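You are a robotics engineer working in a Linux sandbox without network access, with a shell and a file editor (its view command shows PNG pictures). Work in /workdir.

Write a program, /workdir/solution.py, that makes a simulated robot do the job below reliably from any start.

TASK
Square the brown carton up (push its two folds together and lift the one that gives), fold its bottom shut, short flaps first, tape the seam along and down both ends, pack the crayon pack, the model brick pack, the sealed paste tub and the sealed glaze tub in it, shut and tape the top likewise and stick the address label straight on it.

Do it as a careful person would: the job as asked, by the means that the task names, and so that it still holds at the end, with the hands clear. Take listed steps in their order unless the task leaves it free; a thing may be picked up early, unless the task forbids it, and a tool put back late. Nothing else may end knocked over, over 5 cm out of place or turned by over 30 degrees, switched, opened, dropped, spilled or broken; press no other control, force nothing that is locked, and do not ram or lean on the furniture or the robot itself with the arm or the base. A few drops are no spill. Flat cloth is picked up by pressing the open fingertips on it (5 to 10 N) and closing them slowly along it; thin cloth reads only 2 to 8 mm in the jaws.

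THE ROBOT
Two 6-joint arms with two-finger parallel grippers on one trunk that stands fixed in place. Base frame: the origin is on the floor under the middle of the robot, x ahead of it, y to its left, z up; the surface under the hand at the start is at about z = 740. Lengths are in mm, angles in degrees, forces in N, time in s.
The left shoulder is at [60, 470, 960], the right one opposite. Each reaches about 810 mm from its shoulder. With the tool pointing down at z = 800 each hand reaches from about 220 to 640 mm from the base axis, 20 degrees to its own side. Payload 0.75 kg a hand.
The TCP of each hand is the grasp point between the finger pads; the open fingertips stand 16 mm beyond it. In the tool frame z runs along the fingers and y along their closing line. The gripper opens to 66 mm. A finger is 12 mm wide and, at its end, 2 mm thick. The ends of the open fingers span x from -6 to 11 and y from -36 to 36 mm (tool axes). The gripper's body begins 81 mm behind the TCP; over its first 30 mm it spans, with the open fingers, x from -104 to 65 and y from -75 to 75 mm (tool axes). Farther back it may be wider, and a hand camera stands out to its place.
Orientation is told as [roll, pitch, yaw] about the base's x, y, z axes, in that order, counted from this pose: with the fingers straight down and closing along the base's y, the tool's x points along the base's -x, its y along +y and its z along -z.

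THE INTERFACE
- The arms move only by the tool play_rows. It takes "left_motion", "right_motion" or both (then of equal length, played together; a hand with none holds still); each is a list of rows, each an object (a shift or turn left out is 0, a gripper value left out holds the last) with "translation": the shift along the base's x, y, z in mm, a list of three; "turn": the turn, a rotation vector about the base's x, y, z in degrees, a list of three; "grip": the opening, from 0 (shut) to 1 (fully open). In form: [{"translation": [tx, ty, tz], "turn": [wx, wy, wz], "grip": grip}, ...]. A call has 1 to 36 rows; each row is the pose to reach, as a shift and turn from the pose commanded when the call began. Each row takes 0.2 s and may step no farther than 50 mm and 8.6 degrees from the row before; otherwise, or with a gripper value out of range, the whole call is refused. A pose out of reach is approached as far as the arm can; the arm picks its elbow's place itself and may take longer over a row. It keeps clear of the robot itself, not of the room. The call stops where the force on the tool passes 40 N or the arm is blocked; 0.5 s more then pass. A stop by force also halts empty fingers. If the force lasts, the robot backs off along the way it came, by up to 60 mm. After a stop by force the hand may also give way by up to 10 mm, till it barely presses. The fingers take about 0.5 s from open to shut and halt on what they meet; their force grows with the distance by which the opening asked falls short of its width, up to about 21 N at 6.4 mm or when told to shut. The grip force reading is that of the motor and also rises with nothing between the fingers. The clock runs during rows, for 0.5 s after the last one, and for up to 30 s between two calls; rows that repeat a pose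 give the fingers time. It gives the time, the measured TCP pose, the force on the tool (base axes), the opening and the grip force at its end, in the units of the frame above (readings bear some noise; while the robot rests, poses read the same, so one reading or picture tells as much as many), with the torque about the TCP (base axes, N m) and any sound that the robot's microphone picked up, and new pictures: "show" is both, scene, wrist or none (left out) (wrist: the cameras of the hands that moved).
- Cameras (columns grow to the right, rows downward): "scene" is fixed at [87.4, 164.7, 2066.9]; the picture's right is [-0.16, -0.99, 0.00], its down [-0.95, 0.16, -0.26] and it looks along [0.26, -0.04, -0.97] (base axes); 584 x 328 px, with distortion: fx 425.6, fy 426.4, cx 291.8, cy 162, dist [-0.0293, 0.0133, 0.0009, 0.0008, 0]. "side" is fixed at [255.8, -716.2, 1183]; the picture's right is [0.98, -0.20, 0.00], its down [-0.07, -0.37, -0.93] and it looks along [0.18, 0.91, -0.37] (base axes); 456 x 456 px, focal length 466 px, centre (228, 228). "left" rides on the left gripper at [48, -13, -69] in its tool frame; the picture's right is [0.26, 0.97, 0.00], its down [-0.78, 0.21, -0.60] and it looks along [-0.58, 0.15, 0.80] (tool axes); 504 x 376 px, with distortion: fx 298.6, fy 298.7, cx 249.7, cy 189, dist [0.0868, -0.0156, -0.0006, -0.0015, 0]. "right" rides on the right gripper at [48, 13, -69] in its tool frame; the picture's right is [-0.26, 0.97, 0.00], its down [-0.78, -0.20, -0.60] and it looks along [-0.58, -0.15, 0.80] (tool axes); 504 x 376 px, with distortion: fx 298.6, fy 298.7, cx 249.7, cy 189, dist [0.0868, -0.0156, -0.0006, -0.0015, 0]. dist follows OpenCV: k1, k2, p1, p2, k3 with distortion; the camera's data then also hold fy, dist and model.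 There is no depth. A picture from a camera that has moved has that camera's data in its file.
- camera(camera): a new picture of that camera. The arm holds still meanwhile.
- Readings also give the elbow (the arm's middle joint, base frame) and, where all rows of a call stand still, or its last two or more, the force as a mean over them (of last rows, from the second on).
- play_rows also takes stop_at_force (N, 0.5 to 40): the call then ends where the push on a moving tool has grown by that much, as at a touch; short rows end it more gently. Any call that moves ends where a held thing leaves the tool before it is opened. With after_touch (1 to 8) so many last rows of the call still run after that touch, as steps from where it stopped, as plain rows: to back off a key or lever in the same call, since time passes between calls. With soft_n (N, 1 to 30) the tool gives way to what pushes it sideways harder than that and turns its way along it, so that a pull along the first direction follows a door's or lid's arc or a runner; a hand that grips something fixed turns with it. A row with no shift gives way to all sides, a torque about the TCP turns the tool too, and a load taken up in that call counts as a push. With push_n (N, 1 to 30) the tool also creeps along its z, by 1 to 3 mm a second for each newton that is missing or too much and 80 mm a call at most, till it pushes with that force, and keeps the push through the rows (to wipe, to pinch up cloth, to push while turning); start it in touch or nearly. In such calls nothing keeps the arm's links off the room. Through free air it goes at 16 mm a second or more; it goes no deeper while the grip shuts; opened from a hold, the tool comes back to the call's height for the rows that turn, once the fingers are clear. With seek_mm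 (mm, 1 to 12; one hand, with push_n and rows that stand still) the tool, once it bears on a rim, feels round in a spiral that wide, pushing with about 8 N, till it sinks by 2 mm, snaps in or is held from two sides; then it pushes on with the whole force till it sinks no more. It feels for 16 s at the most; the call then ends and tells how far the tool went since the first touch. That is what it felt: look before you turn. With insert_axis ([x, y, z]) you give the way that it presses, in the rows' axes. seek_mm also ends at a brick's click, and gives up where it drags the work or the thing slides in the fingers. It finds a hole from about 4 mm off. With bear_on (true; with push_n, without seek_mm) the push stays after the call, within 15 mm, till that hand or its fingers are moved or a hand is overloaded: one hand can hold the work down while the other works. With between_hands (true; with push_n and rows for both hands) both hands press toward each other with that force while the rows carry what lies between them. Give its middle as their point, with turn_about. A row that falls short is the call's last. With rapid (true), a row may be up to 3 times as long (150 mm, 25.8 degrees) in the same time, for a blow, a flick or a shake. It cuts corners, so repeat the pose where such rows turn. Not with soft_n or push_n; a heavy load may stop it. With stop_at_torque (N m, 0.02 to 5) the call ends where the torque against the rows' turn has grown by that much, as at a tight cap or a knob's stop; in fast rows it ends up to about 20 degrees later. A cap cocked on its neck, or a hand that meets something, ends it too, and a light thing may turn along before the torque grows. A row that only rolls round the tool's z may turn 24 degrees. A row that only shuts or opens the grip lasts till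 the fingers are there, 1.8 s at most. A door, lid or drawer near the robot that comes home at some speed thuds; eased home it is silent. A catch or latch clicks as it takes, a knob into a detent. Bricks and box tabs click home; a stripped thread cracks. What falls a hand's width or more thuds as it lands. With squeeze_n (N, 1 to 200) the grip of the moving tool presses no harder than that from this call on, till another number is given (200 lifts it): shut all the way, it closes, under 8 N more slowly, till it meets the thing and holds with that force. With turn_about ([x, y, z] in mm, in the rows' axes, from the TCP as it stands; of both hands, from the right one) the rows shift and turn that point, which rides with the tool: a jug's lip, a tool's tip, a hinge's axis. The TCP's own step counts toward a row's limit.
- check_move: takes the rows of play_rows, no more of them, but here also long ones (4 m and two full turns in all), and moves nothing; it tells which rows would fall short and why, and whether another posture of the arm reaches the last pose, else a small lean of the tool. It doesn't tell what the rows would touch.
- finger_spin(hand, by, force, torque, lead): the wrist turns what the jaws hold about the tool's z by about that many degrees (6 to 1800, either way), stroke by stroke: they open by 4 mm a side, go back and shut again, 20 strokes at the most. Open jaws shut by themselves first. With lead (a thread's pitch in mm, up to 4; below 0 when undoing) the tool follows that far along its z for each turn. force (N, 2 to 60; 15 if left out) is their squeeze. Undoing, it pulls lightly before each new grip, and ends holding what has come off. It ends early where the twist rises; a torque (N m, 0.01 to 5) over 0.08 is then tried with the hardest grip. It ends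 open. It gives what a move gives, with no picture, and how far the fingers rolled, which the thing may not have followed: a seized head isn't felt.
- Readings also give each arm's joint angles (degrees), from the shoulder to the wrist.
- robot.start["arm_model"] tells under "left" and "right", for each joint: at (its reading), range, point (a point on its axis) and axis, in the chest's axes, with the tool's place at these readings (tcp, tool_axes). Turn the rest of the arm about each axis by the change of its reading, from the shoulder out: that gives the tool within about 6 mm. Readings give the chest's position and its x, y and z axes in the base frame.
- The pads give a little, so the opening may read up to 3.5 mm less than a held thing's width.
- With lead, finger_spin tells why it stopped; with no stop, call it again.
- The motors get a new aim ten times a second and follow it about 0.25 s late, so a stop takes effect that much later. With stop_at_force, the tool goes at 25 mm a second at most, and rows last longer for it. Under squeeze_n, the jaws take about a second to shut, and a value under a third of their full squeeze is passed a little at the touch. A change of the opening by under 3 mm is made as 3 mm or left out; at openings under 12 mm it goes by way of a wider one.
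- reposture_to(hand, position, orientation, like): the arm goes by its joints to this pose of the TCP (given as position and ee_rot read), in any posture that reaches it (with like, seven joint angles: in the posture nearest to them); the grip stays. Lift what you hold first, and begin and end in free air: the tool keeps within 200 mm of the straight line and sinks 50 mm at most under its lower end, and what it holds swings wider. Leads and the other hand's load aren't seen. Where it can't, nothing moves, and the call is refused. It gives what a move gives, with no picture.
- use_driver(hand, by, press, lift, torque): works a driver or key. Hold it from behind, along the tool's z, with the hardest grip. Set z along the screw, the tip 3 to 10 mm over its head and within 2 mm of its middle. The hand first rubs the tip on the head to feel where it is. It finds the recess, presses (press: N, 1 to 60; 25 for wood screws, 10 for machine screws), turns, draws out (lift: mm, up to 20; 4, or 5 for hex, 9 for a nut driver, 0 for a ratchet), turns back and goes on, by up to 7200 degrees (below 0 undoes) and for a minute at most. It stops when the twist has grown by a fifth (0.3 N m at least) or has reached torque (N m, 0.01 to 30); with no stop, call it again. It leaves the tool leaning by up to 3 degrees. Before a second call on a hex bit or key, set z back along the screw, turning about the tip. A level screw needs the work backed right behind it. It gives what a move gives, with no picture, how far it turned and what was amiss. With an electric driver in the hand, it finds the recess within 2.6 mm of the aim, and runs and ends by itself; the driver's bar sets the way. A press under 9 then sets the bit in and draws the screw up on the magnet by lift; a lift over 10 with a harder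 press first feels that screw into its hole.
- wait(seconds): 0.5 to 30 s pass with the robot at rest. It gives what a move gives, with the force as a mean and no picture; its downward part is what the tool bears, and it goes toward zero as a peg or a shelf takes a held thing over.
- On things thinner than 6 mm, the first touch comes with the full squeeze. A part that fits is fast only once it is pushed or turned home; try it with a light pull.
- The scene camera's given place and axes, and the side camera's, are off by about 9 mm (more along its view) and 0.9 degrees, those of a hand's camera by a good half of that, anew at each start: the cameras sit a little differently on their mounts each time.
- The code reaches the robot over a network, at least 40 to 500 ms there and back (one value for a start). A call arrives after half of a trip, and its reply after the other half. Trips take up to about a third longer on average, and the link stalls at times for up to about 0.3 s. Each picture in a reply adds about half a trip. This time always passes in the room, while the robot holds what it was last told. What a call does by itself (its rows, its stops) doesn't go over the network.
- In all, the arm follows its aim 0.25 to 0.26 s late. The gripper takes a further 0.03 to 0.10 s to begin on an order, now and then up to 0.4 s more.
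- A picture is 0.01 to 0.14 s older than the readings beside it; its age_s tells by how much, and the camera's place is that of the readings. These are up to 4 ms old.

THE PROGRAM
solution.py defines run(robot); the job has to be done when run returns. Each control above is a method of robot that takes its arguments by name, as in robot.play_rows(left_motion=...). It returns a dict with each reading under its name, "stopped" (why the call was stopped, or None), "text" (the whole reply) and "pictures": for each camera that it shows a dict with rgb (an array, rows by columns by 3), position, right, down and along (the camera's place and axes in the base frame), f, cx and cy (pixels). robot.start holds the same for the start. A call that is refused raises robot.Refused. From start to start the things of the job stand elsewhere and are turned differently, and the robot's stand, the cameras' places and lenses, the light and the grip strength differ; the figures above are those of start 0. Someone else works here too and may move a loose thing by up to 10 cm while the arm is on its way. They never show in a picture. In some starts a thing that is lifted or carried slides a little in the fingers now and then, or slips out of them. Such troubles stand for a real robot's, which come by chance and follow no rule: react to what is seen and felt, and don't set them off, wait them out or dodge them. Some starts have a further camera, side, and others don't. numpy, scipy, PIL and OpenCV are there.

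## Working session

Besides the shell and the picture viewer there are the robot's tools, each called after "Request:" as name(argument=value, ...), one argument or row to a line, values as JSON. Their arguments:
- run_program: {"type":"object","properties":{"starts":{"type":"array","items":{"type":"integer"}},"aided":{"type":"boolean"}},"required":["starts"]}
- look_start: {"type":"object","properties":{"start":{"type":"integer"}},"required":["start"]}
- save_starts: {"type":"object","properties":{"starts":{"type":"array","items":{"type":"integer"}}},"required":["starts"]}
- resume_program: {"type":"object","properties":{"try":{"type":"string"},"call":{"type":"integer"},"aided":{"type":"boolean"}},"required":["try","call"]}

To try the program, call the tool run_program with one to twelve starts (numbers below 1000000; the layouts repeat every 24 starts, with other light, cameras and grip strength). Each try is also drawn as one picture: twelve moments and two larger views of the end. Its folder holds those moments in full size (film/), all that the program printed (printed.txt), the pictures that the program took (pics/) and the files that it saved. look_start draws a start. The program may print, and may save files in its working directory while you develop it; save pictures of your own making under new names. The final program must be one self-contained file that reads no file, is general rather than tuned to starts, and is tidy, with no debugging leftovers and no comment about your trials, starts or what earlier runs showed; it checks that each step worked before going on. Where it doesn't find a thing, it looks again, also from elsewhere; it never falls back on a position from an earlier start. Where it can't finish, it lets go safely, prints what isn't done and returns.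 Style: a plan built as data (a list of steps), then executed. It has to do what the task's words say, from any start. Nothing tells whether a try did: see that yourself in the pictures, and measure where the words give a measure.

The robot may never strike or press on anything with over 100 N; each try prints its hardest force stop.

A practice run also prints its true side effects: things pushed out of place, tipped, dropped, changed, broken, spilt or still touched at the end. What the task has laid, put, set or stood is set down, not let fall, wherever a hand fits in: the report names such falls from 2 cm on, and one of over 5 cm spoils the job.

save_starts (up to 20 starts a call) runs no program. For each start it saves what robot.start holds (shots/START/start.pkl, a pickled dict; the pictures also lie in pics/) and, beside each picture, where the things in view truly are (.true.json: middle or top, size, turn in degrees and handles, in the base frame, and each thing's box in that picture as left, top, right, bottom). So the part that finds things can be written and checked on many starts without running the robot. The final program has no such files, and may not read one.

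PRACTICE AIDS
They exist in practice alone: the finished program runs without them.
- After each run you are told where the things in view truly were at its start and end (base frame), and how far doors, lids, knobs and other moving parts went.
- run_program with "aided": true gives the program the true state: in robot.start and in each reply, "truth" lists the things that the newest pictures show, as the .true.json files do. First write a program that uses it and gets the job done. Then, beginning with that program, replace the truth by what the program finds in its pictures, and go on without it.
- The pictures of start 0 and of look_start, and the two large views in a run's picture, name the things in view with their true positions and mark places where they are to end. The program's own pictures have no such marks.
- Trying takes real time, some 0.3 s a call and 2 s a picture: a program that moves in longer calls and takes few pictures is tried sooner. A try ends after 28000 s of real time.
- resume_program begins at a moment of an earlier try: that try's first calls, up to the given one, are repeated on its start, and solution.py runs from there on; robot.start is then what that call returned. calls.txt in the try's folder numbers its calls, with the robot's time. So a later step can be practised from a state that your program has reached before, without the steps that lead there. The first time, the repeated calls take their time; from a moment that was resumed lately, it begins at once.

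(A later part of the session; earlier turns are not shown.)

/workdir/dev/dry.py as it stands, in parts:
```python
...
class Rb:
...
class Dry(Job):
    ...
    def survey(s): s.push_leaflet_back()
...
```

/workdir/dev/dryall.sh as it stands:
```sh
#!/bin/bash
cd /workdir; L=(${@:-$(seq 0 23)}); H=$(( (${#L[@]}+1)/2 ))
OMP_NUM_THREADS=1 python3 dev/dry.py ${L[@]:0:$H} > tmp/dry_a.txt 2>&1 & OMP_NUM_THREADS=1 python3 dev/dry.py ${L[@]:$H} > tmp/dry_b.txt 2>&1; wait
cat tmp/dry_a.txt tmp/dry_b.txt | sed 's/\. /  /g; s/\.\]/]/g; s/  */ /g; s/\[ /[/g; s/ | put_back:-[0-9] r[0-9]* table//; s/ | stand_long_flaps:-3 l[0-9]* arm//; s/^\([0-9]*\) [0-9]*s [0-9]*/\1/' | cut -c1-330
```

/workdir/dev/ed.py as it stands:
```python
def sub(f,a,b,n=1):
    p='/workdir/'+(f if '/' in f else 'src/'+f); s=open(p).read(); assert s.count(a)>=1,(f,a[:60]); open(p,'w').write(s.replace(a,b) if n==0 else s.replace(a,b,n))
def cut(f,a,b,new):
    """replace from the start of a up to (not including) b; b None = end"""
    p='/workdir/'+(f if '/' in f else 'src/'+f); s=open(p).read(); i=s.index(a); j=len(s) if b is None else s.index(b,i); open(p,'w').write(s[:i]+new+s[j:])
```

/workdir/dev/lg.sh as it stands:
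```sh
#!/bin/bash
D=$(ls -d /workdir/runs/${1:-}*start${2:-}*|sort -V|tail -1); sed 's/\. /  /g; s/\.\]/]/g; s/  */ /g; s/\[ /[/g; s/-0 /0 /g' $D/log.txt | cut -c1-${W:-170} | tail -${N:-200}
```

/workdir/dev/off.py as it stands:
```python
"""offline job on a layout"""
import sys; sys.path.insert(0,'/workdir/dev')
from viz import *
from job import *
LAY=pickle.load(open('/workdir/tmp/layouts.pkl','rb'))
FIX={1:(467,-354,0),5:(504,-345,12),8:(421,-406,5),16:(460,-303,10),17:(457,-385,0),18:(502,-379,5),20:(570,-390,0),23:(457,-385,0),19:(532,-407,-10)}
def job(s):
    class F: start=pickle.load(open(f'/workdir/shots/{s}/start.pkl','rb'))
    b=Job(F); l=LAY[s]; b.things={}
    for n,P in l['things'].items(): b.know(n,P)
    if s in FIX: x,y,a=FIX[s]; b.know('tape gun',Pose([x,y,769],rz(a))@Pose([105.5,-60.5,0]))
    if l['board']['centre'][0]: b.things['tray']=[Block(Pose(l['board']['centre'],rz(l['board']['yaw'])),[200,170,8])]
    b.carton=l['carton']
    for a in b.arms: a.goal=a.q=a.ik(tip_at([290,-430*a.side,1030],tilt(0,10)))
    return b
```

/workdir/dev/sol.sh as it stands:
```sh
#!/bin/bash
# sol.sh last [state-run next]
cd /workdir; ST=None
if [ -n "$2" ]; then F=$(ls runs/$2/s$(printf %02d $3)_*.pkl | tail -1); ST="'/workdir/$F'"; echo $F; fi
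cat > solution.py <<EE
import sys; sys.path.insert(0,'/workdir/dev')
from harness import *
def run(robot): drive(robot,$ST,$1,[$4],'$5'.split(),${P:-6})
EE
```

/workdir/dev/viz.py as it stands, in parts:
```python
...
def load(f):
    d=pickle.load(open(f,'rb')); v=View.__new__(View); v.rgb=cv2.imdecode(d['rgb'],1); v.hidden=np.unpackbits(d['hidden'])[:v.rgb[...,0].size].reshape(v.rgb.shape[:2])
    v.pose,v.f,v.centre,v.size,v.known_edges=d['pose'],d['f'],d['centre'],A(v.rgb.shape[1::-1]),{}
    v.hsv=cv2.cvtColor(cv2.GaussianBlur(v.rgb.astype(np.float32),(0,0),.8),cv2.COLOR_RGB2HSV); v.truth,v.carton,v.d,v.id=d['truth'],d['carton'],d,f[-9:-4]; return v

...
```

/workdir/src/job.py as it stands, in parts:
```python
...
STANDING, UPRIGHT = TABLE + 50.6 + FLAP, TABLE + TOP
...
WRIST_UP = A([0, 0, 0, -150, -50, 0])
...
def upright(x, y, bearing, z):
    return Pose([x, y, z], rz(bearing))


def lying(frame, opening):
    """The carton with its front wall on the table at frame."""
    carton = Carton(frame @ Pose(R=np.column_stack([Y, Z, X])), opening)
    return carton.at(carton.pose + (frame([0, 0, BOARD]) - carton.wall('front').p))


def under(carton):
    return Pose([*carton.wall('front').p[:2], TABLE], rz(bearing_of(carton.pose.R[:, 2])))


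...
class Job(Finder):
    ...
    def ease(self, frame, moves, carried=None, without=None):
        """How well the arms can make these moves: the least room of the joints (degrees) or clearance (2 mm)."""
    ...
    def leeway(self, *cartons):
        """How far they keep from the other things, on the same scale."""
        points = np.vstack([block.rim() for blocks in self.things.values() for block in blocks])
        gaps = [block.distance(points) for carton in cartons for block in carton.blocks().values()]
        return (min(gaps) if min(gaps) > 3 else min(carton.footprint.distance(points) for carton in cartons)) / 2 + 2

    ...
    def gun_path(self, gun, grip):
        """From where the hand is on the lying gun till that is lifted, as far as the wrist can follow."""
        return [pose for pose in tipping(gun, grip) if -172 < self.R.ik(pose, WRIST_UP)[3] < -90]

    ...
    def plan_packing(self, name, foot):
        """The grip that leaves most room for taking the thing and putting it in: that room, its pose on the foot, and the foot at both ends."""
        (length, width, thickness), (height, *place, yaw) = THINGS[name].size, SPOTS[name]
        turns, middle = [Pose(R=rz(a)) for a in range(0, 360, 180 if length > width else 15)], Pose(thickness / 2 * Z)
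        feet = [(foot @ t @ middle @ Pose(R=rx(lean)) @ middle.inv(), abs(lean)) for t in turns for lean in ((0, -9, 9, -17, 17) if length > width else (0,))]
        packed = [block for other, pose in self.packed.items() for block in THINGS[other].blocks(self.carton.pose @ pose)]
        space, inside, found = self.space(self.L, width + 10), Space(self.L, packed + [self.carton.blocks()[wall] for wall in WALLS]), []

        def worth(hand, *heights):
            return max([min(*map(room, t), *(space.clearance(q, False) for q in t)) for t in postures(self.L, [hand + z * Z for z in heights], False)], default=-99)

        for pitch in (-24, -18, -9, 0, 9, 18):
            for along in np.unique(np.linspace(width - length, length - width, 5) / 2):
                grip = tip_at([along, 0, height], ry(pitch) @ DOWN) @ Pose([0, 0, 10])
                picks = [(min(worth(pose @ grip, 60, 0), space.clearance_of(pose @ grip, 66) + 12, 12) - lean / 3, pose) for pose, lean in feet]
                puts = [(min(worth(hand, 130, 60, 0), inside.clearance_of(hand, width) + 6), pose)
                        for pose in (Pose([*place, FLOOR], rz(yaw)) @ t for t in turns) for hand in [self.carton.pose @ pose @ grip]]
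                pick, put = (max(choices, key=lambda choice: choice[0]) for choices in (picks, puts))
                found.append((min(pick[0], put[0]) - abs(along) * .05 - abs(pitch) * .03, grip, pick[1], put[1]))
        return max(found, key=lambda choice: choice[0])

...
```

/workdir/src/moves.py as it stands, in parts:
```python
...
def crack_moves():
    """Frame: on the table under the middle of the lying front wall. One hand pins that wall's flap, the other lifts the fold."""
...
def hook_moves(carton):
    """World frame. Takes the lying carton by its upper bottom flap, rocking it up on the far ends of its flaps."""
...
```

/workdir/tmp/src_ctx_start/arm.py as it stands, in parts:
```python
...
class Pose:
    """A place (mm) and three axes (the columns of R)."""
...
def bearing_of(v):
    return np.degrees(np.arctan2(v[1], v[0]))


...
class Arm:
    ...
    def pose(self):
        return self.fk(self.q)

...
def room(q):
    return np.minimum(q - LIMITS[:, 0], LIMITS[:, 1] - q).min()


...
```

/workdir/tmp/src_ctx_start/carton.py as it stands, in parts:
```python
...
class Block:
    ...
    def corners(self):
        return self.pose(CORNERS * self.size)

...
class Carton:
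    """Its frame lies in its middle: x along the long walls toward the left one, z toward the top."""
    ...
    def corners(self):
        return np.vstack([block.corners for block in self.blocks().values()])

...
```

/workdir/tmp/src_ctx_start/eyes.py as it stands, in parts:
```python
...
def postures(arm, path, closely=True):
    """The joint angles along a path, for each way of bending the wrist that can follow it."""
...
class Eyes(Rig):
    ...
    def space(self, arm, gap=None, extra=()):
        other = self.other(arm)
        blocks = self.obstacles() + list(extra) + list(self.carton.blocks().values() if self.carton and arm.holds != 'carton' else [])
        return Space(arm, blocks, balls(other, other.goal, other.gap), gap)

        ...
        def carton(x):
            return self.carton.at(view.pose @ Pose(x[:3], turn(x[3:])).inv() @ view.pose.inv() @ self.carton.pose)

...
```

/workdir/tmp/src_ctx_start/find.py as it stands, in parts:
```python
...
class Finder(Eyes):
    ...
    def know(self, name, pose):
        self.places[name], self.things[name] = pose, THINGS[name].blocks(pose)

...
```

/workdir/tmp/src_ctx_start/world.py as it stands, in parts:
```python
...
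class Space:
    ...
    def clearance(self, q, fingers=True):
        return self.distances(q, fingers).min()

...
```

```bash
cd /workdir; python3 - <<'E'
import sys; sys.path.insert(0,'dev')
from ed import *
sub('job.py',"if -172 < self.R.ik(pose, WRIST_UP)[3] < -90]","if all(-173 < self.R.ik(pose + z * Z, WRIST_UP)[3] < -90 for z in (0, 100))]")
E
cat > dev/reallay.py <<'E'
"""collect surveyed layouts from real runs"""
import sys; sys.path.insert(0,'/workdir/dev')
from harness import *
out={}
for f in sorted(glob.glob('/workdir/runs/*/s02_*.pkl')):
    try: b=pickle.load(open(f,'rb'))
    except Exception as e: continue
    s=int(f.split('start')[1].split('/')[0])%24
    if int(f.split('/')[3][:3])>=102: out[s]=dict(places=b.places,tray=b.things.get('tray'),leaflet=b.room['leaflet'],carton=b.carton,errors=[a.error for a in b.arms],others=list(b.things))
pickle.dump(out,open('/workdir/tmp/real_layouts.pkl','wb')); print(sorted(out)); print(next(iter(out.values()))['others'])
E
python3 dev/reallay.py; cat src/find.py
```

```text
[1, 2, 3, 5, 6, 7, 8, 9, 10, 13, 15, 16, 17, 18]
['crayon pack', 'model brick pack', 'paste tub', 'glaze tub', 'tape gun', 'label', 'tray']
from eyes import *

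# ---------------------------------------------------------------- finding the things

SEARCH = [A([x, y, TABLE]) for y in (-380, 280, -50) for x in (400, 620)] + [A([450, y, TABLE]) for y in (-560, 480)]


def best_fit(pairs):
    return max(pairs, key=lambda pair: pair[1].found - .3 * pair[1].shown)


class Finder(Eyes):
    def nearer(self, place):
        return min(self.idle(), key=lambda arm: np.linalg.norm(arm.shoulder - place) + 100 * arm.side)

    def know(self, name, pose):
        self.places[name], self.things[name] = pose, THINGS[name].blocks(pose)

    def glimpse(self, name):
        """Rough poses of a thing: where it was, where the scene camera sees it, and what the hands find."""
        if name in self.places:
            yield self.places[name]
        self.park()
        for spot in [None] + SEARCH:
            view = self.overview() if spot is None else self.look(self.nearer(spot), spot, rise=75, distance=420, margin=60)
            pose, score = THINGS[name].spot(view)
            if score > .35:
                yield pose

    def find(self, name):
        """Its pose, from two close pictures that agree."""
        body = THINGS[name]
        for pose in self.glimpse(name):
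            views = []
            for rise, aside in ((78, 0), (50, 25), (65, -30), (80, 0)):
                middle = pose(body.middle)
                arm = self.nearer(middle)
                view = self.look(arm, middle, bearing_of(arm.shoulder - middle) + aside, rise, 220 + body.size[0])
                seen, score = body.spot(view, pose.p, 170)
                if score < .38:
                    break
                seen, fit = body.fit([view], seen, [5, 5, 4])
                if fit.share < .35:
                    continue
                views = views + [view] if np.linalg.norm(seen.p - pose.p) < 14 else [view]
                pose = seen
                self.know(name, pose)
                if len(views) == 2:
                    if name in ITEMS and body.fit(views, pose, [5, 5, 3, 6])[0].p[2] < body.level - 5:
                        pose = pose + (TABLE - TRAY) * Z
                    self.know(name, body.fit(views, pose, [4, 4, 2])[0])
                    return self.places[name]
        raise Failed(f'the {name} is not to be found')

    def confirm(self, name, arm):
        """A last picture from just short of a thing: its pose as this hand sees it."""
        pose, fit = THINGS[name].fit([self.view(arm)], self.places[name], [3, 3, 2])
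        if fit.share < .3 or fit.found < 12 or pose.apart(self.places[name])[0] > 8:
            raise Failed(f'the {name} is no longer where it was')
        return pose

    def survey(self):
        """Learns where the things stand that the arms have to keep clear of."""
        self.park()
        view = self.overview()
        for name, body in THINGS.items():
            pose, score = body.spot(view)
            if score > .45 and name != 'tape gun':
                self.know(name, body.fit([view], pose, [4, 4, 4])[0])
            else:
                self.find(name)
        frame = Pose([0, 0, TABLE], self.places['crayon pack'].R)
        corners = frame.inv()(np.vstack([self.things[name][0].corners for name in ITEMS]))[:, :2]
        self.things['tray'] = [Block(frame @ Pose([*(corners.max(0) + corners.min(0)) / 2, 4]), [*np.ptp(corners, axis=0) + 22, 8])]
        self.things.pop('all on the table', None)
        self.push_leaflet_back()

    def push_leaflet_back(self):
        """The leaflet stands behind all the things."""
        points, leaflet = np.vstack([block.rim() for blocks in self.things.values() for block in blocks] + [self.carton.corners]), ROOM['leaflet']
        while leaflet.distance(points) < 10:
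            leaflet = Block(leaflet.pose + 5 * X, leaflet.size)
        self.room['leaflet'] = leaflet

    def fit_carton(self, views, guess, spread, opening=0.0, flaps=(), give=0.0):
        """spread: how far its pose may be off; opening and give: how far its opening and the named upper flaps may be."""
        def carton(x):
            pose, x = nudged(guess.pose, x[:len(spread)]), x[len(spread):]
            turned = {**guess.flaps, **{(wall, 'top'): guess.flaps[wall, 'top'] + a for wall, a in zip(flaps, x[1:])}}
            return Carton(pose, guess.opening, turned).opened(guess.opening + x[0])

        fit = Fit([(view.edges('card'), True) for view in views], lambda x: carton(x).shape(guess), [*spread, opening + .01] + [give] * len(flaps))
        return carton(fit.x), fit

    def scan_flap(self, views, carton, wall):
        """The angle of an upper flap, of all that it can have, at which the carton's edges show best."""
        def worth(angle):
            trial = carton.at(carton.pose)
            trial.set([wall], angle)
            found, shown = support([(view.edges('card'), True) for view in views], *trial.shape(), 2)
            return found - .35 * shown - abs(angle - expected) * .05

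        expected = carton.flaps[wall, 'top']
        return max([expected, *np.arange(-98, 91 if wall in LONG else 100, 4.)], key=worth)

    def carton_views(self, aside):
        middle = self.carton.hull.pose.p
        views = [self.look(arm, middle, bearing_of(arm.shoulder - middle) + aside * arm.side, 52, 410) for arm in self.idle()]
        return views + [self.view(arm) for arm in self.arms if arm.force.any() and not arm.holds] + [self.overview()]

    def other_guesses(self):
        """Where else, and how much more or less open, the carton may be."""
        carton = self.carton
        openings = (2, 15, 30, 45, 60) if carton.opening < 70 else carton.opening + A([0, 18, -18]) * (not self.taped)
        shifts = [NONE, *ring(45, 0, count=6), *ring(90, 0, count=10)]
        return [carton.at(carton.pose + shift).opened(opening) for opening in set(openings) for shift in shifts]

    def see_carton(self, flaps=(), spread=(10, 10, 4), opening=2.0):
        """Brings what is known of the carton up to date, the angles of the named upper flaps included."""
        def refined(carton):
            carton, _ = self.fit_carton(views, carton, spread, opening, flaps, 5)
            for wall in flaps:
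                carton.set([wall], self.scan_flap(views, carton, wall))
            return self.fit_carton(views, carton, A(spread) / 3, opening / 2, flaps, 3)

        flaps = () if self.taped else flaps
        for aside in (0, 30, -25):
            views = self.carton_views(aside)
            carton, fit = refined(self.carton)
            if fit.share < (.42 if self.taped else .52):
                rough = best_fit(self.fit_carton(views, guess, [22, 22, 12], 4) for guess in self.other_guesses())
                carton, fit = best_fit([(carton, fit), refined(rough[0])])
            if self.judge(carton, fit):
                moved, self.carton = self.carton.pose.apart(carton.pose)[0], carton
                if moved < 50:
                    return carton
        raise Failed('the carton does not show as expected')

    def see_fallen_carton(self):
        """It has left the hands in the air, and may have come to rest on another side."""
        views = self.carton_views(0)
        guesses = [guess.resting(roll) for guess in self.other_guesses() for roll in (0, 90, -90)]
        carton = best_fit(self.fit_carton(views, guess, [22, 22, 12], 4) for guess in guesses)[0]
        self.carton = carton if self.taped or carton.pose.R[2, 1:].sum() > 0 else carton.turned_over()

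    def judge(self, carton, fit):
        return fit.share > (.4 if self.taped is False else .27) and fit.found > 120

    def gun_grip(self, guess):
        """The right hand's pose on the gun: it may have drooped about the closing line and slid along the pads."""
        def grip(x):
            return tip_at(guess([2.8, 0, 16]) + x[[1, 3, 2]], ry(droop + x[0]) @ rx(x[4]) @ guess.R)

        view, hand, found = self.view(self.L), self.R.pose, []
        view.pose = view.pose @ self.camera_error(view, [1, 1, 1, .6, .6, .4])
        for droop in (0, -8, 8, -16, -24, -32, -40):
            _, fit = GUN_HEAD.fit([view], None, [4, 4, 2.5, 1, 1], lambda _, x: hand @ grip(x).inv())
            found.append((grip(fit.x), fit))
            if fit.share > .6:
                break
        return best_fit(found)

    def tape_cover(self, view, stations):
        """For each station, a frame on the carton's skin with y across the seam: how much redder or shinier the seam is, or None where it doesn't show."""
        across, light = np.r_[-8, 0, 8, -62, -52, 52, 62], cv2.GaussianBlur(np.log(view.rgb + 6.), (0, 0), 1)
        for station in stations:
            points = station(across[:, None] * Y)
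            shown, (red, blue) = view.shows(points), (view.sample(light[..., k], view.project(points)) for k in (0, 2))
            plain = shown[:3].all() and shown[3:].any() and unit(view.pose.p - station.p) @ station.R[:, 2] > .25
            yield np.max([values[:3] - np.median(values[3:][shown[3:]]) for values in (red - blue, red)], 0).min() if plain else None

    def label_slip(self, view):
        """How the label has shifted and turned in the left hand's fingers, in that tool's axes."""
        def slip(x):
            return Pose([x[0], 0, x[1]], ry(x[2]))

        hand = self.L.pose
        fit = Fit([(view.edges('white'), True)], lambda x: ((hand @ slip(x))(hanging_label(25 + x[3])), []), [4, 4, 4, 10])
        return slip(fit.x), fit

    def see_in_carton(self, name):
        """The pose of a thing in the carton's frame, or None if it isn't there."""
        carton, body = self.carton, THINGS[name]
        rest = Pose([0, 0, carton.pose([0, 0, FLOOR + body.size[2] / 2])[2]])
        for rise in (88, 72):
            view = self.look(self.L, carton.pose.p, rise=rise, distance=300)
            pose, score = body.spot(view, carton.pose.p, 115, rest)
            pose = carton.pose.inv() @ body.fit([view], pose, [4, 4, 4], screens=carton.blocks().values())[0]
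            if score > .3 and (np.abs(pose.p[:2]) < [95, 60]).all():
                return pose
        return None
```

```bash
cd /workdir; python3 - <<'E'
import sys; sys.path.insert(0,'dev')
from ed import *
sub('dev/off.py',"    b.carton=l['carton']\n","""    b.carton=l['carton']
    r=pickle.load(open('/workdir/tmp/real_layouts.pkl','rb')).get(s)
    if r:
        for n,P in r['places'].items(): b.know(n,P)
        b.things['tray']=r['tray']; b.carton=r['carton']
        for a,e in zip(b.arms,r['errors']): a.error=e
""")
E
(time dev/dryall.sh) > tmp/dryall.txt 2>&1; cat tmp/dryall.txt
```

```text
Still running in the background as job /tmp/bash_jobs.1000/c1bf0fc81759 (pid 4162).
```

```bash
cd /workdir; sed 's/ | put_back:-59 r[0-9]* tilt//' tmp/dryall.txt
```

```text
0 [483 29 -1] 7 | [483 29 0] 7 | [421 -56] 10 | [412 -123 113] 8 | [363 3 93] 8 | [354 12 90] 12 | [425 -113 114] 5
1 [483 -35 -1] 7 | [483 -35 0] 7 | [422 -61] 12 | [408 -121 113] 8 | [362 8 91] 10 | [356 9 92] 12 | [418 -127 113] 6
2 [491 -50 0] 7 | [420 -58] 11 | [408 -121 113] 8 | put_back:-58 r397 tilt | [359 8 92] 10 | [354 9 91] 12 | [418 -127 113] 6
3 [497 -34 0] 7 | [421 -63] 11 | [404 -120 113] 8 | put_back:-58 r397 tilt | [359 -2 93] 9 | [418 -127 113] 6
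4 [488 -51 0] 7 | [421 -56] 10 | [412 -124 113] 8 | put_back:-58 r397 tilt | [355 -1 91] 8 | [418 -127 113] 6
5 [484 -14 -0] 7 | [484 -14 0] 7 | [423 -55] 8 | [414 -127 112] 7 | put_back:-58 r397 tilt | [354 8 90] 11 | [349 7 91] 12 | [418 -127 113] 6 | peel_label:1 l563 bench
6 [483 -27 0] 7 | [423 -57] 10 | [414 -122 113] 8 | put_back:-58 r397 tilt | [359 4 93] 9 | [418 -127 113] 6
7 [483 3 -0] 7 | [483 3 0] 7 | [425 -56] 8 | [412 -121 113] 7 | put_back:-58 r397 tilt | [363 6 92] 8 | [418 -127 113] 6
8 [484 -22 -2] 7 | [483 -22 -1] 7 | [420 -58] 12 | [403 -125 113] 8 | put_back:-58 r397 tilt | [370 -1 94] 6 | [356 9 91] 12 | [418 -127 113] 6 | peel_label:4 l563 bench
9 [491 -7 2] 2 | [492 -8 1] 3 | [422 -61] 10 | [412 -125 113] 8 | put_back:-58 r397 tilt | [355 -15 96] 5 | FAILED pack Unreachable('the left arm cannot reach') ['pack:530', 'travel:78']
10 [505 -10 -2] 7 | [504 -10 -0] 7 | [422 -55] 10 | [412 -122 113] 8 | put_back:-58 r397 tilt | [346 -5 97] 8 | [342 -2 97] 10 | [418 -127 113] 6
11 [483 -27 -0] 7 | [483 -27 0] 7 | [421 -56] 10 | [412 -124 113] 8 | put_back:-58 r397 tilt | [353 11 91] 12 | [354 12 90] 12 | [418 -127 113] 6
12 [478 11 -1] 4 | [479 13 -0] 4 | [421 -56] 10 | [412 -124 113] 8 | [366 5 91] 8 | [360 4 91] 9 | [418 -127 113] 6
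13 [483 -23 -0] 7 | [483 -23 0] 7 | [426 -52] 8 | [414 -120 113] 7 | put_back:-58 r397 tilt | [351 2 93] 9 | [418 -129 112] 6 | peel_label:1 l563 bench
14 [482 -37 1] 7 | [483 -37 -0] 7 | [421 -56] 10 | [412 -124 113] 8 | [354 10 91] 11 | [354 12 90] 12 | [418 -127 113] 6
15 [483 -35 0] 7 | [422 -57] 10 | [413 -126 113] 8 | put_back:-58 r397 tilt | [345 -6 96] 8 | [418 -127 113] 6
16 [482 38 0] 7 | [425 -56] 9 | [411 -118 113] 7 | put_back:-58 r397 tilt | [365 2 92] 8 | [352 9 91] 12 | [424 -113 114] 6
17 [483 -2 -0] 7 | [483 -2 0] 7 | [422 -69] 12 | [412 -127 114] 8 | put_back:-58 r397 tilt | [361 12 90] 10 | [354 15 89] 12 | [418 -127 113] 6
18 [481 5 1] 7 | [481 5 0] 7 | [422 -58] 11 | [413 -126 114] 8 | put_back:-58 r397 tilt | [362 2 94] 8 | [347 6 93] 12 | [418 -127 113] 6
19 [485 -36 1] 7 | [485 -36 0] 7 | [421 -56] 10 | [412 -124 113] 8 | [350 7 91] 11 | [418 -127 113] 6
20 [483 -43 0] 7 | [421 -56] 10 | [412 -124 113] 8 | put_back:-58 r397 tilt | [354 12 90] 12 | [418 -127 113] 6
21 [485 -38 -1] 7 | [484 -38 -0] 7 | [421 -56] 10 | [412 -124 113] 8 | [354 12 90] 12 | [418 -127 113] 6
22 [483 -9 -0] 7 | [483 -9 0] 7 | [421 -56] 10 | [412 -124 113] 8 | [350 10 90] 12 | [354 12 90] 12 | [418 -127 113] 6
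23 [483 -9 -0] 7 | [483 -9 0] 7 | [421 -56] 10 | [412 -124 113] 8 | [350 10 90] 12 | [354 12 90] 12 | [418 -127 113] 6

real	11m38.458s
user	22m30.597s
sys	0m0.248s
```

```bash
cd /workdir; cat > tmp/a4.py <<'E'
import sys; sys.path.insert(0,'/workdir/dev')
from dry import *
b=off.job(9); b.robot=Rb(); b.calls=0; b.width=0; b.worst=(99,); b.survey()
for n,p in b.places.items(): print(n,p.p.round(),round(bearing_of(p.R[:,0])))
print(b.things['tray'][0].pose.p,b.things['tray'][0].size, under(b.carton).p, b.carton.corners[:,0].max())
for x,y,yaw in ((492,-8,1),(510,-8,3),(492,-14,1),(492,0,1),(500,-8,0)):
    frame=Pose([x,y,TABLE],rz(yaw)); print(x,y,yaw,round(b.leeway(lying(frame,2))),round(b.leeway(lying(frame,110))),lying(frame,2).corners[:,0].max().round(),round(b.ease(frame,sum(crack_moves(),[]))),round(b.ease(Pose(),hook_moves(lying(frame,55)))))
b.carton=Carton(upright(355,-15,96,UPRIGHT)); b.carton.set(LONG,-66)
for w in WALLS: b.carton.flaps[w,'bottom']=90
for name in ITEMS:
    (length, width, height) = THINGS[name].size
    middle=Pose(height/2*Z); b.things.pop(name)
    worth,grip,foot,spot=b.plan_packing(name,b.places[name]@middle.inv())
    hand=b.carton.pose@spot@grip
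    print(name,worth,[t.round() for t in postures(b.L,[hand+z*Z for z in (135,130,60,0)],False)],len(postures(b.L,[hand+135*Z,hand])))
    b.packed[name]=spot@middle
E
python3 tmp/a4.py
```

```text
crayon pack [477. 197. 758.] 103
model brick pack [369. 263. 765.] 103
paste tub [393. 155. 768.] 0
glaze tub [451. 301. 767.] 0
label [592. 307. 815.] 18
tape gun [ 698. -385.  769.] -3
[420.  224.6 744. ] [207.8 167.2   8. ] [501.7 -12.4 740. ] 649.2089468304323
492 -8 1 1 -18 623.0 5 15
510 -8 3 2 6 650.0 -3 12
492 -14 1 -2 6 623.0 5 15
492 0 1 2 -21 623.0 5 14
500 -8 0 1 -17 627.0 4 14
crayon pack 2.0345973154931505 [array([[ 58.,  38.,  61.,   2.,  77., -27.],
       [ 58.,  38.,  62.,   2.,  76., -27.],
       [ 58.,  42.,  68.,   2.,  66., -27.],
       [ 58.,  48.,  70.,   2.,  59., -27.]])] 1
model brick pack 7.4599999999999556 [array([[ 63.,  53.,  32., -15.,  84.,  68.],
       [ 63.,  53.,  34., -15.,  83.,  69.],
       [ 63.,  55.,  44., -16.,  72.,  72.],
       [ 63.,  59.,  47., -16.,  65.,  74.]]), array([[  63.,   53.,   32.,  165.,  -90., -112.],
       [  63.,   53.,   34.,  165.,  -89., -111.],
       [  63.,   55.,   44.,  164.,  -78., -108.],
       [  63.,   59.,   47.,  164.,  -71., -106.]])] 2
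paste tub 6.791619257429009 [array([[60., 54., 28., 11., 95., 82.],
       [60., 54., 30., 11., 94., 82.],
       [60., 54., 43., 11., 81., 80.],
       [60., 58., 46., 11., 73., 79.]]), array([[  60.,   54.,   28., -169., -101.,  -98.],
       [  60.,   54.,   30., -169., -100.,  -98.],
       [  60.,   54.,   43., -169.,  -87., -100.],
       [  60.,   58.,   46., -169.,  -79., -101.]])] 2
glaze tub 10.319906468417189 [array([[ 61.,  48.,  43., -22.,  89.,  97.],
       [ 61.,  48.,  44., -22.,  88.,  97.],
       [ 61.,  51.,  52., -22.,  78., 102.],
       [ 62.,  56.,  54., -23.,  71., 105.]]), array([[ 61.,  48.,  43., 158., -94., -83.],
       [ 61.,  48.,  44., 158., -94., -83.],
       [ 61.,  51.,  52., 158., -84., -78.],
       [ 62.,  56.,  54., 157., -77., -75.]])] 2
```

```bash
cd /workdir; python3 - <<'E'
import sys; sys.path.insert(0,'dev')
from ed import *
sub('job.py',"""            return max([min(*map(room, t), *(space.clearance(q, False) for q in t)) for t in postures(self.L, [hand + z * Z for z in heights], False)], default=-99)
""","""            tracks = postures(self.L, [hand + z * Z for z in heights], False)
            return max([min(*map(room, t), t[:, 2].min() - 18, *(space.clearance(q, False) for q in t)) for t in tracks], default=-99)
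""")
sub('job.py',"worth(hand, 130, 60, 0)","worth(hand, 135, 60, 0)")
E
OMP_NUM_THREADS=1 python3 dev/dry.py 9 | cut -c1-400; P=4 dev/sol.sh 99; cat dev/sum.sh
```

```text
9 46s 583 [491.  -7.   2.] 2 | [492.  -8.   1.] 3 | [422. -61.] 10 | [ 412. -125.  113.] 8 | put_back:-58 r397 tilt | [355. -15.  96.] 5 | [ 418. -127.  113.] 6
#!/bin/bash
# sum.sh run [pattern]: the noteworthy lines of each start
for D in $(ls -d /workdir/runs/$1*start*); do s=${D##*start}; echo "== $s"
W=${W:-170} N=9999 /workdir/dev/lg.sh $1 $s | awk '/^[0-9]+ [a-z_]+ /{k=$1} {print k":"$0}' | grep -vE "STOP.*left the tool" | grep -E "FAILED|leant|STOP|BAD|MOVED|REFUSED${2:+|$2}" | sed 's/: */:/; s/Failed(//; s/ err \[/ e[/'; done
```

Request:
run_program(
  starts=[277,280,281,282],
  aided=true,
)

```text
start 277: the program ran to its end; ended at 1884 s after 879 calls; force stops 0; side effects: none; picture: runs/118_start277/film.png
truly, at the start (base frame, mm): crayon pack middle [298.0, 272.0, 758.0], turned -89.0 degrees; brown carton inside top [304.0, -44.0, 818.0], turned -65.0 degrees; model brick pack middle [389.0, 183.0, 765.0], turned -89.0 degrees; sealed paste tub middle [388.0, 293.0, 768.0], turned -89.0 degrees; sealed glaze tub middle [300.0, 164.0, 767.0], turned -89.0 degrees; address label middle [494.0, 231.0, 815.0], turned -96.0 degrees; brown carton left bottom flap middle [253.0, -29.0, 748.0], turned to 0.0 degrees (shut 90.0, open 0.0); brown carton front bottom flap middle [264.0, -62.0, 742.0], turned to 0.0 degrees (shut 90.0, open 0.0); brown carton left wall middle [330.0, 7.0, 748.0], turned to 2.0 degrees (shut 90.0, open 0.0); brown carton back bottom flap middle [327.0, -198.0, 751.0], turned to 0.0 degrees (shut 90.0, open 0.0); brown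 carton back wall middle [408.0, -161.0, 751.0], turned to 178.0 degrees (shut 90.0, open 0.0); brown carton left top flap middle [407.0, 42.0, 748.0], turned to 0.0 degrees (shut 90.0, open 0.0); brown carton front top flap middle [426.0, 12.0, 742.0], turned to 0.0 degrees (shut 90.0, open 0.0); brown carton right bottom flap middle [345.0, -229.0, 744.0], turned to -0.0 degrees (shut 90.0, open 0.0); brown carton right wall middle [422.0, -193.0, 744.0], turned to 2.0 degrees (shut 90.0, open 0.0); brown carton back top flap middle [488.0, -124.0, 751.0], turned to 0.0 degrees (shut 90.0, open 0.0)
truly, at the end (base frame, mm): crayon pack middle [345.0, 56.0, 757.0], turned 93.0 degrees; brown carton inside top [353.0, 5.0, 748.0], turned -87.0 degrees; model brick pack middle [389.0, 183.0, 765.0], turned -89.0 degrees; sealed paste tub middle [388.0, 293.0, 768.0], turned -89.0 degrees; sealed glaze tub middle [300.0, 164.0, 767.0], turned -89.0 degrees; address label middle [494.0, 231.0, 815.0], turned -96.0 degrees; folded t-shirt middle [420.0, -663.0, 771.0], turned -89.0 degrees; folded t-shirt middle [429.0, -658.0, 750.0], turned -91.0 degrees; red tape gun middle [456.0, -414.0, 769.0], turned 4.0 degrees; order parts board middle [344.0, 232.0, 744.0], turned -89.0 degrees; label feeder middle [520.0, 228.0, 777.0], turned -96.0 degrees; brown carton left top flap middle [348.0, 113.0, 877.0], turned to 1.4 degrees (shut 90.0, open 0.0); brown carton left wall middle [348.0, 114.0, 792.0], turned to 87.5 degrees (shut 90.0, open 0.0)
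truly, parts that move: brown carton left bottom flap turns from 90 (shut) to 0 (open) degrees: 0 at the start, 0 to 153.2 on the way, 89.8 at the end; brown carton front bottom flap turns from 90 (shut) to 0 (open) degrees: 0 at the start, -0.4 to 90.4 on the way, 90.1 at the end; brown carton left wall turns from 90 (shut) to 0 (open) degrees: 2 at the start, 2 to 135 on the way, 87.5 at the end; brown carton back bottom flap turns from 90 (shut) to 0 (open) degrees: 0 at the start, -3.3 to 90.5 on the way, 90 at the end; brown carton back wall turns from 90 (shut) to 0 (open) degrees: 178 at the start, 45 to 178 on the way, 92.5 at the end; brown carton left top flap turns from 90 (shut) to 0 (open) degrees: 0 at the start, 0 to 8.5 on the way, 1.4 at the end; brown carton front top flap turns from 90 (shut) to 0 (open) degrees: 0 at the start, -114.7 to 3.4 on the way, -66.9 at the end; brown carton right bottom flap turns from 90 (shut) to 0 (open) degrees: -0 at the start, -0 to 159.9 on the way, 93.2 at the end
pack: the model brick pack is not to be found
pack: the model brick pack is not to be found
pack: the model brick pack is not to be found
pack: the model brick pack is not to be found

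start 280: the program ran to its end; ended at 2123 s after 1070 calls; force stops 0; side effects: none; picture: runs/118_start280/film.png
truly, at the start (base frame, mm): brown carton middle [389.0, 39.0, 742.0], turned -68.0 degrees; crayon pack middle [297.0, 344.0, 758.0], turned -87.0 degrees; brown carton inside top [347.0, 23.0, 818.0], turned -68.0 degrees; model brick pack middle [391.0, 258.0, 765.0], turned -87.0 degrees; sealed paste tub middle [386.0, 368.0, 768.0], turned -87.0 degrees; sealed glaze tub middle [302.0, 236.0, 767.0], turned -87.0 degrees; address label middle [517.0, 331.0, 815.0], turned -108.0 degrees; brown carton left bottom flap middle [297.0, 41.0, 748.0], turned to 0.0 degrees (shut 90.0, open 0.0); brown carton front bottom flap middle [306.0, 7.0, 742.0], turned to 0.0 degrees (shut 90.0, open 0.0); brown carton left wall middle [376.0, 72.0, 748.0], turned to 2.0 degrees (shut 90.0, open 0.0); brown carton back bottom flap middle [361.0, -133.0, 751.0], turned to 0.0 degrees (shut 90.0, open 0.0); order parts board middle [344.0, 306.0, 744.0], turned -87.0 degrees; brown carton left top flap middle [455.0, 103.0, 748.0], turned to 0.0 degrees (shut 90.0, open 0.0); brown carton front top flap middle [471.0, 72.0, 742.0], turned to 0.0 degrees (shut 90.0, open 0.0); brown carton back wall middle [444.0, -100.0, 751.0], turned to 178.0 degrees (shut 90.0, open 0.0); brown carton right bottom flap middle [378.0, -164.0, 744.0], turned to -0.0 degrees (shut 90.0, open 0.0)
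truly, at the end (base frame, mm): brown carton middle [491.0, -76.0, 792.0], turned -67.0 degrees; crayon pack middle [397.0, -60.0, 757.0], turned 112.0 degrees; brown carton inside top [421.0, -107.0, 748.0], turned -67.0 degrees; model brick pack middle [460.0, -115.0, 763.0], turned -156.0 degrees; sealed paste tub middle [391.0, -147.0, 766.0], turned 132.0 degrees; sealed glaze tub middle [457.0, -65.0, 765.0], turned -38.0 degrees; address label middle [388.0, -126.0, 845.0], turned -157.0 degrees; order parts board middle [344.0, 306.0, 744.0], turned -87.0 degrees; red tape gun middle [437.0, -310.0, 769.0], turned 17.0 degrees; folded t-shirt middle [420.0, -613.0, 771.0], turned -89.0 degrees; brown carton right top flap middle [450.0, -178.0, 834.0], turned to 97.5 degrees (shut 90.0, open 0.0); folded t-shirt middle [429.0, -608.0, 750.0], turned -91.0 degrees; brown carton back top flap middle [387.0, -128.0, 843.0], turned to 90.1 degrees (shut 90.0, open 0.0); brown carton right wall middle [466.0, -212.0, 792.0], turned to 87.6 degrees (shut 90.0, open 0.0); brown carton back wall middle [352.0, -143.0, 792.0], turned to 92.4 degrees (shut 90.0, open 0.0); label feeder middle [542.0, 323.0, 777.0], turned -108.0 degrees
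truly, parts that move: brown carton left bottom flap turns from 90 (shut) to 0 (open) degrees: 0 at the start, 0 to 155.8 on the way, 89.7 at the end; brown carton front bottom flap turns from 90 (shut) to 0 (open) degrees: 0 at the start, -7.9 to 90.4 on the way, 90 at the end; brown carton left wall turns from 90 (shut) to 0 (open) degrees: 2 at the start, 2 to 135 on the way, 87.6 at the end; brown carton back bottom flap turns from 90 (shut) to 0 (open) degrees: 0 at the start, -3 to 90.5 on the way, 90 at the end; brown carton left top flap turns from 90 (shut) to 0 (open) degrees: 0 at the start, -0.1 to 152.2 on the way, 90.5 at the end; brown carton front top flap turns from 90 (shut) to 0 (open) degrees: 0 at the start, -113 to 90.4 on the way, 90.2 at the end; brown carton back wall turns from 90 (shut) to 0 (open) degrees: 178 at the start, 45 to 178 on the way, 92.4 at the end; brown carton right bottom flap turns from 90 (shut) to 0 (open) degrees: -0 at the start, -0 to 162.3 on the way, 89.7 at the end
The carton is packed, taped and labelled.

start 281: the program ran to its end; ended at 1379 s after 713 calls; force stops 4, the hardest at 42 N; side effects: none; picture: runs/118_start281/film.png
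truly, at the start (base frame, mm): brown carton middle [395.0, -10.0, 742.0], turned -90.0 degrees; crayon pack middle [441.0, 266.0, 758.0], turned 89.0 degrees; brown carton inside top [350.0, -10.0, 818.0], turned -90.0 degrees; model brick pack middle [353.0, 358.0, 765.0], turned 89.0 degrees; sealed paste tub middle [351.0, 248.0, 768.0], turned 89.0 degrees; sealed glaze tub middle [443.0, 374.0, 767.0], turned 89.0 degrees; address label middle [529.0, 245.0, 815.0], turned -90.0 degrees; brown carton front bottom flap middle [306.0, -10.0, 742.0], turned to 0.0 degrees (shut 90.0, open 0.0); brown carton left bottom flap middle [310.0, 25.0, 748.0], turned to 0.0 degrees (shut 90.0, open 0.0); brown carton back bottom flap middle [306.0, -160.0, 751.0], turned to 0.0 degrees (shut 90.0, open 0.0); brown carton left wall middle [395.0, 25.0, 748.0], turned to 2.0 degrees (shut 90.0, open 0.0); brown carton right bottom flap middle [310.0, -195.0, 744.0], turned to -0.0 degrees (shut 90.0, open 0.0); brown carton back wall middle [395.0, -160.0, 751.0], turned to 178.0 degrees (shut 90.0, open 0.0); order parts board middle [397.0, 307.0, 744.0], turned 89.0 degrees; brown carton right wall middle [395.0, -195.0, 744.0], turned to 2.0 degrees (shut 90.0, open 0.0); brown carton left top flap middle [480.0, 25.0, 748.0], turned to 0.0 degrees (shut 90.0, open 0.0)
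truly, at the end (base frame, mm): brown carton middle [432.0, -1.0, 792.0], turned -85.0 degrees; crayon pack middle [456.0, 254.0, 758.0], turned 90.0 degrees; brown carton inside top [355.0, -7.0, 748.0], turned -85.0 degrees; model brick pack middle [353.0, 358.0, 765.0], turned 89.0 degrees; sealed paste tub middle [351.0, 248.0, 768.0], turned 89.0 degrees; sealed glaze tub middle [443.0, 374.0, 767.0], turned 89.0 degrees; address label middle [528.0, 244.0, 815.0], turned -89.0 degrees; label feeder middle [554.0, 244.0, 777.0], turned -89.0 degrees; order parts board middle [397.0, 307.0, 744.0], turned 89.0 degrees; brown carton left wall middle [345.0, 101.0, 792.0], turned to 87.8 degrees (shut 90.0, open 0.0); brown carton left top flap middle [345.0, 100.0, 877.0], turned to 1.3 degrees (shut 90.0, open 0.0); brown carton left bottom flap middle [350.0, 63.0, 746.0], turned to 89.8 degrees (shut 90.0, open 0.0); brown carton right top flap middle [366.0, -121.0, 877.0], turned to 1.3 degrees (shut 90.0, open 0.0); brown carton front top flap middle [466.0, 3.0, 859.0], turned to -65.2 degrees (shut 90.0, open 0.0); brown carton back top flap middle [245.0, -23.0, 858.0], turned to -66.2 degrees (shut 90.0, open 0.0); brown carton front bottom flap middle [394.0, -4.0, 742.0], turned to 90.1 degrees (shut 90.0, open 0.0)
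truly, parts that move: brown carton front bottom flap turns from 90 (shut) to 0 (open) degrees: 0 at the start, -1 to 90.4 on the way, 90.1 at the end; brown carton left bottom flap turns from 90 (shut) to 0 (open) degrees: 0 at the start, 0 to 154.2 on the way, 89.8 at the end; brown carton back bottom flap turns from 90 (shut) to 0 (open) degrees: 0 at the start, -2.7 to 90.4 on the way, 90 at the end; brown carton left wall turns from 90 (shut) to 0 (open) degrees: 2 at the start, 2 to 135 on the way, 87.8 at the end; brown carton right bottom flap turns from 90 (shut) to 0 (open) degrees: -0 at the start, -0 to 164.4 on the way, 89.8 at the end; brown carton back wall turns from 90 (shut) to 0 (open) degrees: 178 at the start, 45 to 178 on the way, 92.2 at the end; brown carton right wall turns from 90 (shut) to 0 (open) degrees: 2 at the start, 2 to 135 on the way, 87.8 at the end; brown carton left top flap turns from 90 (shut) to 0 (open) degrees: 0 at the start, 0 to 7.3 on the way, 1.3 at the end
pack: the crayon pack is not in the hand
pack: stopped in row 5 (left hand): the force on the tool passed its limit at 41 N (the readings are from after the stop); the commanded pose is now the measured one
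pack: stopped in row 4 (left hand): the force on the tool passed its limit at 42 N (the readings are from after the stop); the commanded pose is now the measured one
pack: stopped in row 5 (left hand): the force on the tool passed its limit at 40 N (the readings are from after the stop); the commanded pose is now the measured one

start 282: the program ran to its end; ended at 2638 s after 1119 calls; force stops 0; side effects: none; picture: runs/118_start282/film.png
truly, at the start (base frame, mm): brown carton middle [444.0, -24.0, 742.0], turned -100.0 degrees; crayon pack middle [382.0, 264.0, 758.0], turned 67.0 degrees; brown carton inside top [400.0, -16.0, 818.0], turned -100.0 degrees; model brick pack middle [334.0, 382.0, 765.0], turned 67.0 degrees; sealed paste tub middle [291.0, 280.0, 768.0], turned 67.0 degrees; sealed glaze tub middle [424.0, 363.0, 767.0], turned 67.0 degrees; address label middle [529.0, 230.0, 815.0], turned -94.0 degrees; brown carton front bottom flap middle [357.0, -8.0, 742.0], turned to 0.0 degrees (shut 90.0, open 0.0); order parts board middle [356.0, 318.0, 744.0], turned 67.0 degrees; brown carton left bottom flap middle [367.0, 26.0, 748.0], turned to 0.0 degrees (shut 90.0, open 0.0); brown carton back bottom flap middle [330.0, -156.0, 751.0], turned to 0.0 degrees (shut 90.0, open 0.0); brown carton left wall middle [450.0, 11.0, 748.0], turned to 2.0 degrees (shut 90.0, open 0.0); brown carton back wall middle [417.0, -171.0, 751.0], turned to 178.0 degrees (shut 90.0, open 0.0); brown carton right bottom flap middle [327.0, -191.0, 744.0], turned to -0.0 degrees (shut 90.0, open 0.0); label feeder middle [555.0, 228.0, 777.0], turned -94.0 degrees; brown carton right wall middle [411.0, -206.0, 744.0], turned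 to 2.0 degrees (shut 90.0, open 0.0)
truly, at the end (base frame, mm): brown carton middle [486.0, -97.0, 792.0], turned -67.0 degrees; crayon pack middle [391.0, -80.0, 757.0], turned -68.0 degrees; brown carton inside top [415.0, -127.0, 748.0], turned -67.0 degrees; model brick pack middle [453.0, -136.0, 763.0], turned 25.0 degrees; sealed paste tub middle [383.0, -165.0, 765.0], turned -77.0 degrees; sealed glaze tub middle [448.0, -87.0, 765.0], turned 118.0 degrees; address label middle [382.0, -145.0, 845.0], turned -157.0 degrees; order parts board middle [356.0, 318.0, 744.0], turned 67.0 degrees; red tape gun middle [452.0, -383.0, 769.0], turned -26.0 degrees; brown carton right top flap middle [443.0, -198.0, 835.0], turned to 97.0 degrees (shut 90.0, open 0.0); brown carton back top flap middle [382.0, -147.0, 843.0], turned to 90.0 degrees (shut 90.0, open 0.0); brown carton right wall middle [459.0, -233.0, 792.0], turned to 87.9 degrees (shut 90.0, open 0.0); brown carton back wall middle [346.0, -162.0, 792.0], turned to 92.1 degrees (shut 90.0, open 0.0); folded t-shirt middle [420.0, -663.0, 771.0], turned -89.0 degrees; folded t-shirt middle [428.0, -658.0, 750.0], turned -91.0 degrees; brown carton right bottom flap middle [443.0, -198.0, 745.0], turned to 89.7 degrees (shut 90.0, open 0.0)
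truly, parts that move: brown carton front bottom flap turns from 90 (shut) to 0 (open) degrees: 0 at the start, -0.2 to 90.5 on the way, 90 at the end; brown carton left bottom flap turns from 90 (shut) to 0 (open) degrees: 0 at the start, 0 to 155.7 on the way, 89.7 at the end; brown carton back bottom flap turns from 90 (shut) to 0 (open) degrees: 0 at the start, -2.5 to 90.5 on the way, 90 at the end; brown carton left wall turns from 90 (shut) to 0 (open) degrees: 2 at the start, 2 to 135 on the way, 87.9 at the end; brown carton back wall turns from 90 (shut) to 0 (open) degrees: 178 at the start, 45 to 178 on the way, 92.1 at the end; brown carton right bottom flap turns from 90 (shut) to 0 (open) degrees: -0 at the start, -0 to 157.3 on the way, 89.7 at the end; brown carton right wall turns from 90 (shut) to 0 (open) degrees: 2 at the start, 2 to 135 on the way, 87.9 at the end; brown carton left top flap turns from 90 (shut) to 0 (open) degrees: 0 at the start, 0 to 154 on the way, 93 at the end
The carton is packed, taped and labelled.
```

```bash
cd /workdir; dev/sum.sh 118 " label \[| tape \["; tail -qn1 runs/118*/printed.txt
```

```text
== 277
14:tape [0.82, 0.65, 0.66, 0.67, 0.66, 0.83, 0.93, 0.86, 0.83, 0.81, 0.77, 0.73, 0.75, 0.75, 1.19, 1.2, 1.13, 1.27, 1.19, 1.2]
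19:FAILED @702 'the model brick pack is not to be found') pack:512 find:77 find:53
19:FAILED @746 'the model brick pack is not to be found') pack:512 find:77 find:53
19:FAILED @790 'the model brick pack is not to be found') pack:512 find:77 find:53
19:FAILED @834 'the model brick pack is not to be found') pack:512 find:77 find:53
19:FAILED @878 'the model brick pack is not to be found') pack:512 find:77 find:53
== 280
14:tape [0.79, 0.63, 0.63, 0.63, 0.6, 0.58, 0.56, 0.56, 0.57, 0.59, 0.61, 0.64, 0.66, 0.66, 1.14, 1.18, 1.22, 1.13, 1.11, 1.15]
18:REFUSED reposture_to it found no way there; nothing moved
31:tape [0.79, 0.76, 0.77, 0.73, 0.71, 0.67, 0.65, 0.62, 0.6, 0.61, 0.62, 0.63, 0.66, 0.7, 1.12, 1.18, 1.11, 1.2, 1.21, 1.16]
35:label [-1.2 37.2 52.3] -0.64 0.99
== 281
10:carton 0357r [393 -131 867] 113 open 91 [90 90 95 90] share 0.39/354 BAD e[0.8 0.8 -0.4 0.6 -0.1 0.2] -1 [92 90 90 90]
14:tape [0.72, 0.63, 0.62, 0.62, 0.6, 0.63, 0.72, 0.73, 0.59, 0.63, 0.65, 0.66, 0.69, 0.72, 1.19, 1.18, 1.11, 1.01, 1.03, 1.01]
18:FAILED @586 'the crayon pack is not in the hand') pack:529 check_hold:87 check_hold:552
18:STOP 616 stopped in row 5 (left hand): the force on the tool passed its limit at 41 N (the readings are from after the stop); the commanded pose is now the mea
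18:FAILED @618 Stopped('stopped in row 5 (left hand): the force on the tool passed its limit at 41 N (the readings are from after the stop); the commanded pose is now the me
18:STOP 646 stopped in row 4 (left hand): the force on the tool passed its limit at 42 N (the readings are from after the stop); the commanded pose is now the mea
18:FAILED @648 Stopped('stopped in row 4 (left hand): the force on the tool passed its limit at 42 N (the readings are from after the stop); the commanded pose is now the me
18:STOP 678 stopped in row 5 (left hand): the force on the tool passed its limit at 40 N (the readings are from after the stop); the commanded pose is now the mea
18:FAILED @680 Stopped('stopped in row 5 (left hand): the force on the tool passed its limit at 40 N (the readings are from after the stop); the commanded pose is now the me
18:STOP 710 stopped in row 5 (left hand): the force on the tool passed its limit at 41 N (the readings are from after the stop); the commanded pose is now the mea
18:FAILED @712 Stopped('stopped in row 5 (left hand): the force on the tool passed its limit at 41 N (the readings are from after the stop); the commanded pose is now the me
== 282
14:tape [0.67, 0.59, 0.6, 0.57, 0.58, 0.73, 0.81, 0.87, 0.73, 0.64, 0.71, 0.7, 0.73, 0.74, 1.12, 1.08, 1.02, 0.95, 0.94, 0.93]
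31:tape [0.9, 0.69, 0.69, 0.69, 0.68, 0.7, 0.85, 0.68, 0.63, 0.63, 0.65, 0.68, 0.69, 0.7, 0.93, 0.94, 0.86, 0.99, 0.98, 0.97]
35:label [-0.3 37.8 52.3] -0.01 0.98
pack: the model brick pack is not to be found
The carton is packed, taped and labelled.
pack: stopped in row 5 (left hand): the force on the tool passed its limit at 40 N (the readings are from after the stop); the commanded pose is now the measured one
The carton is packed, taped and labelled.
```

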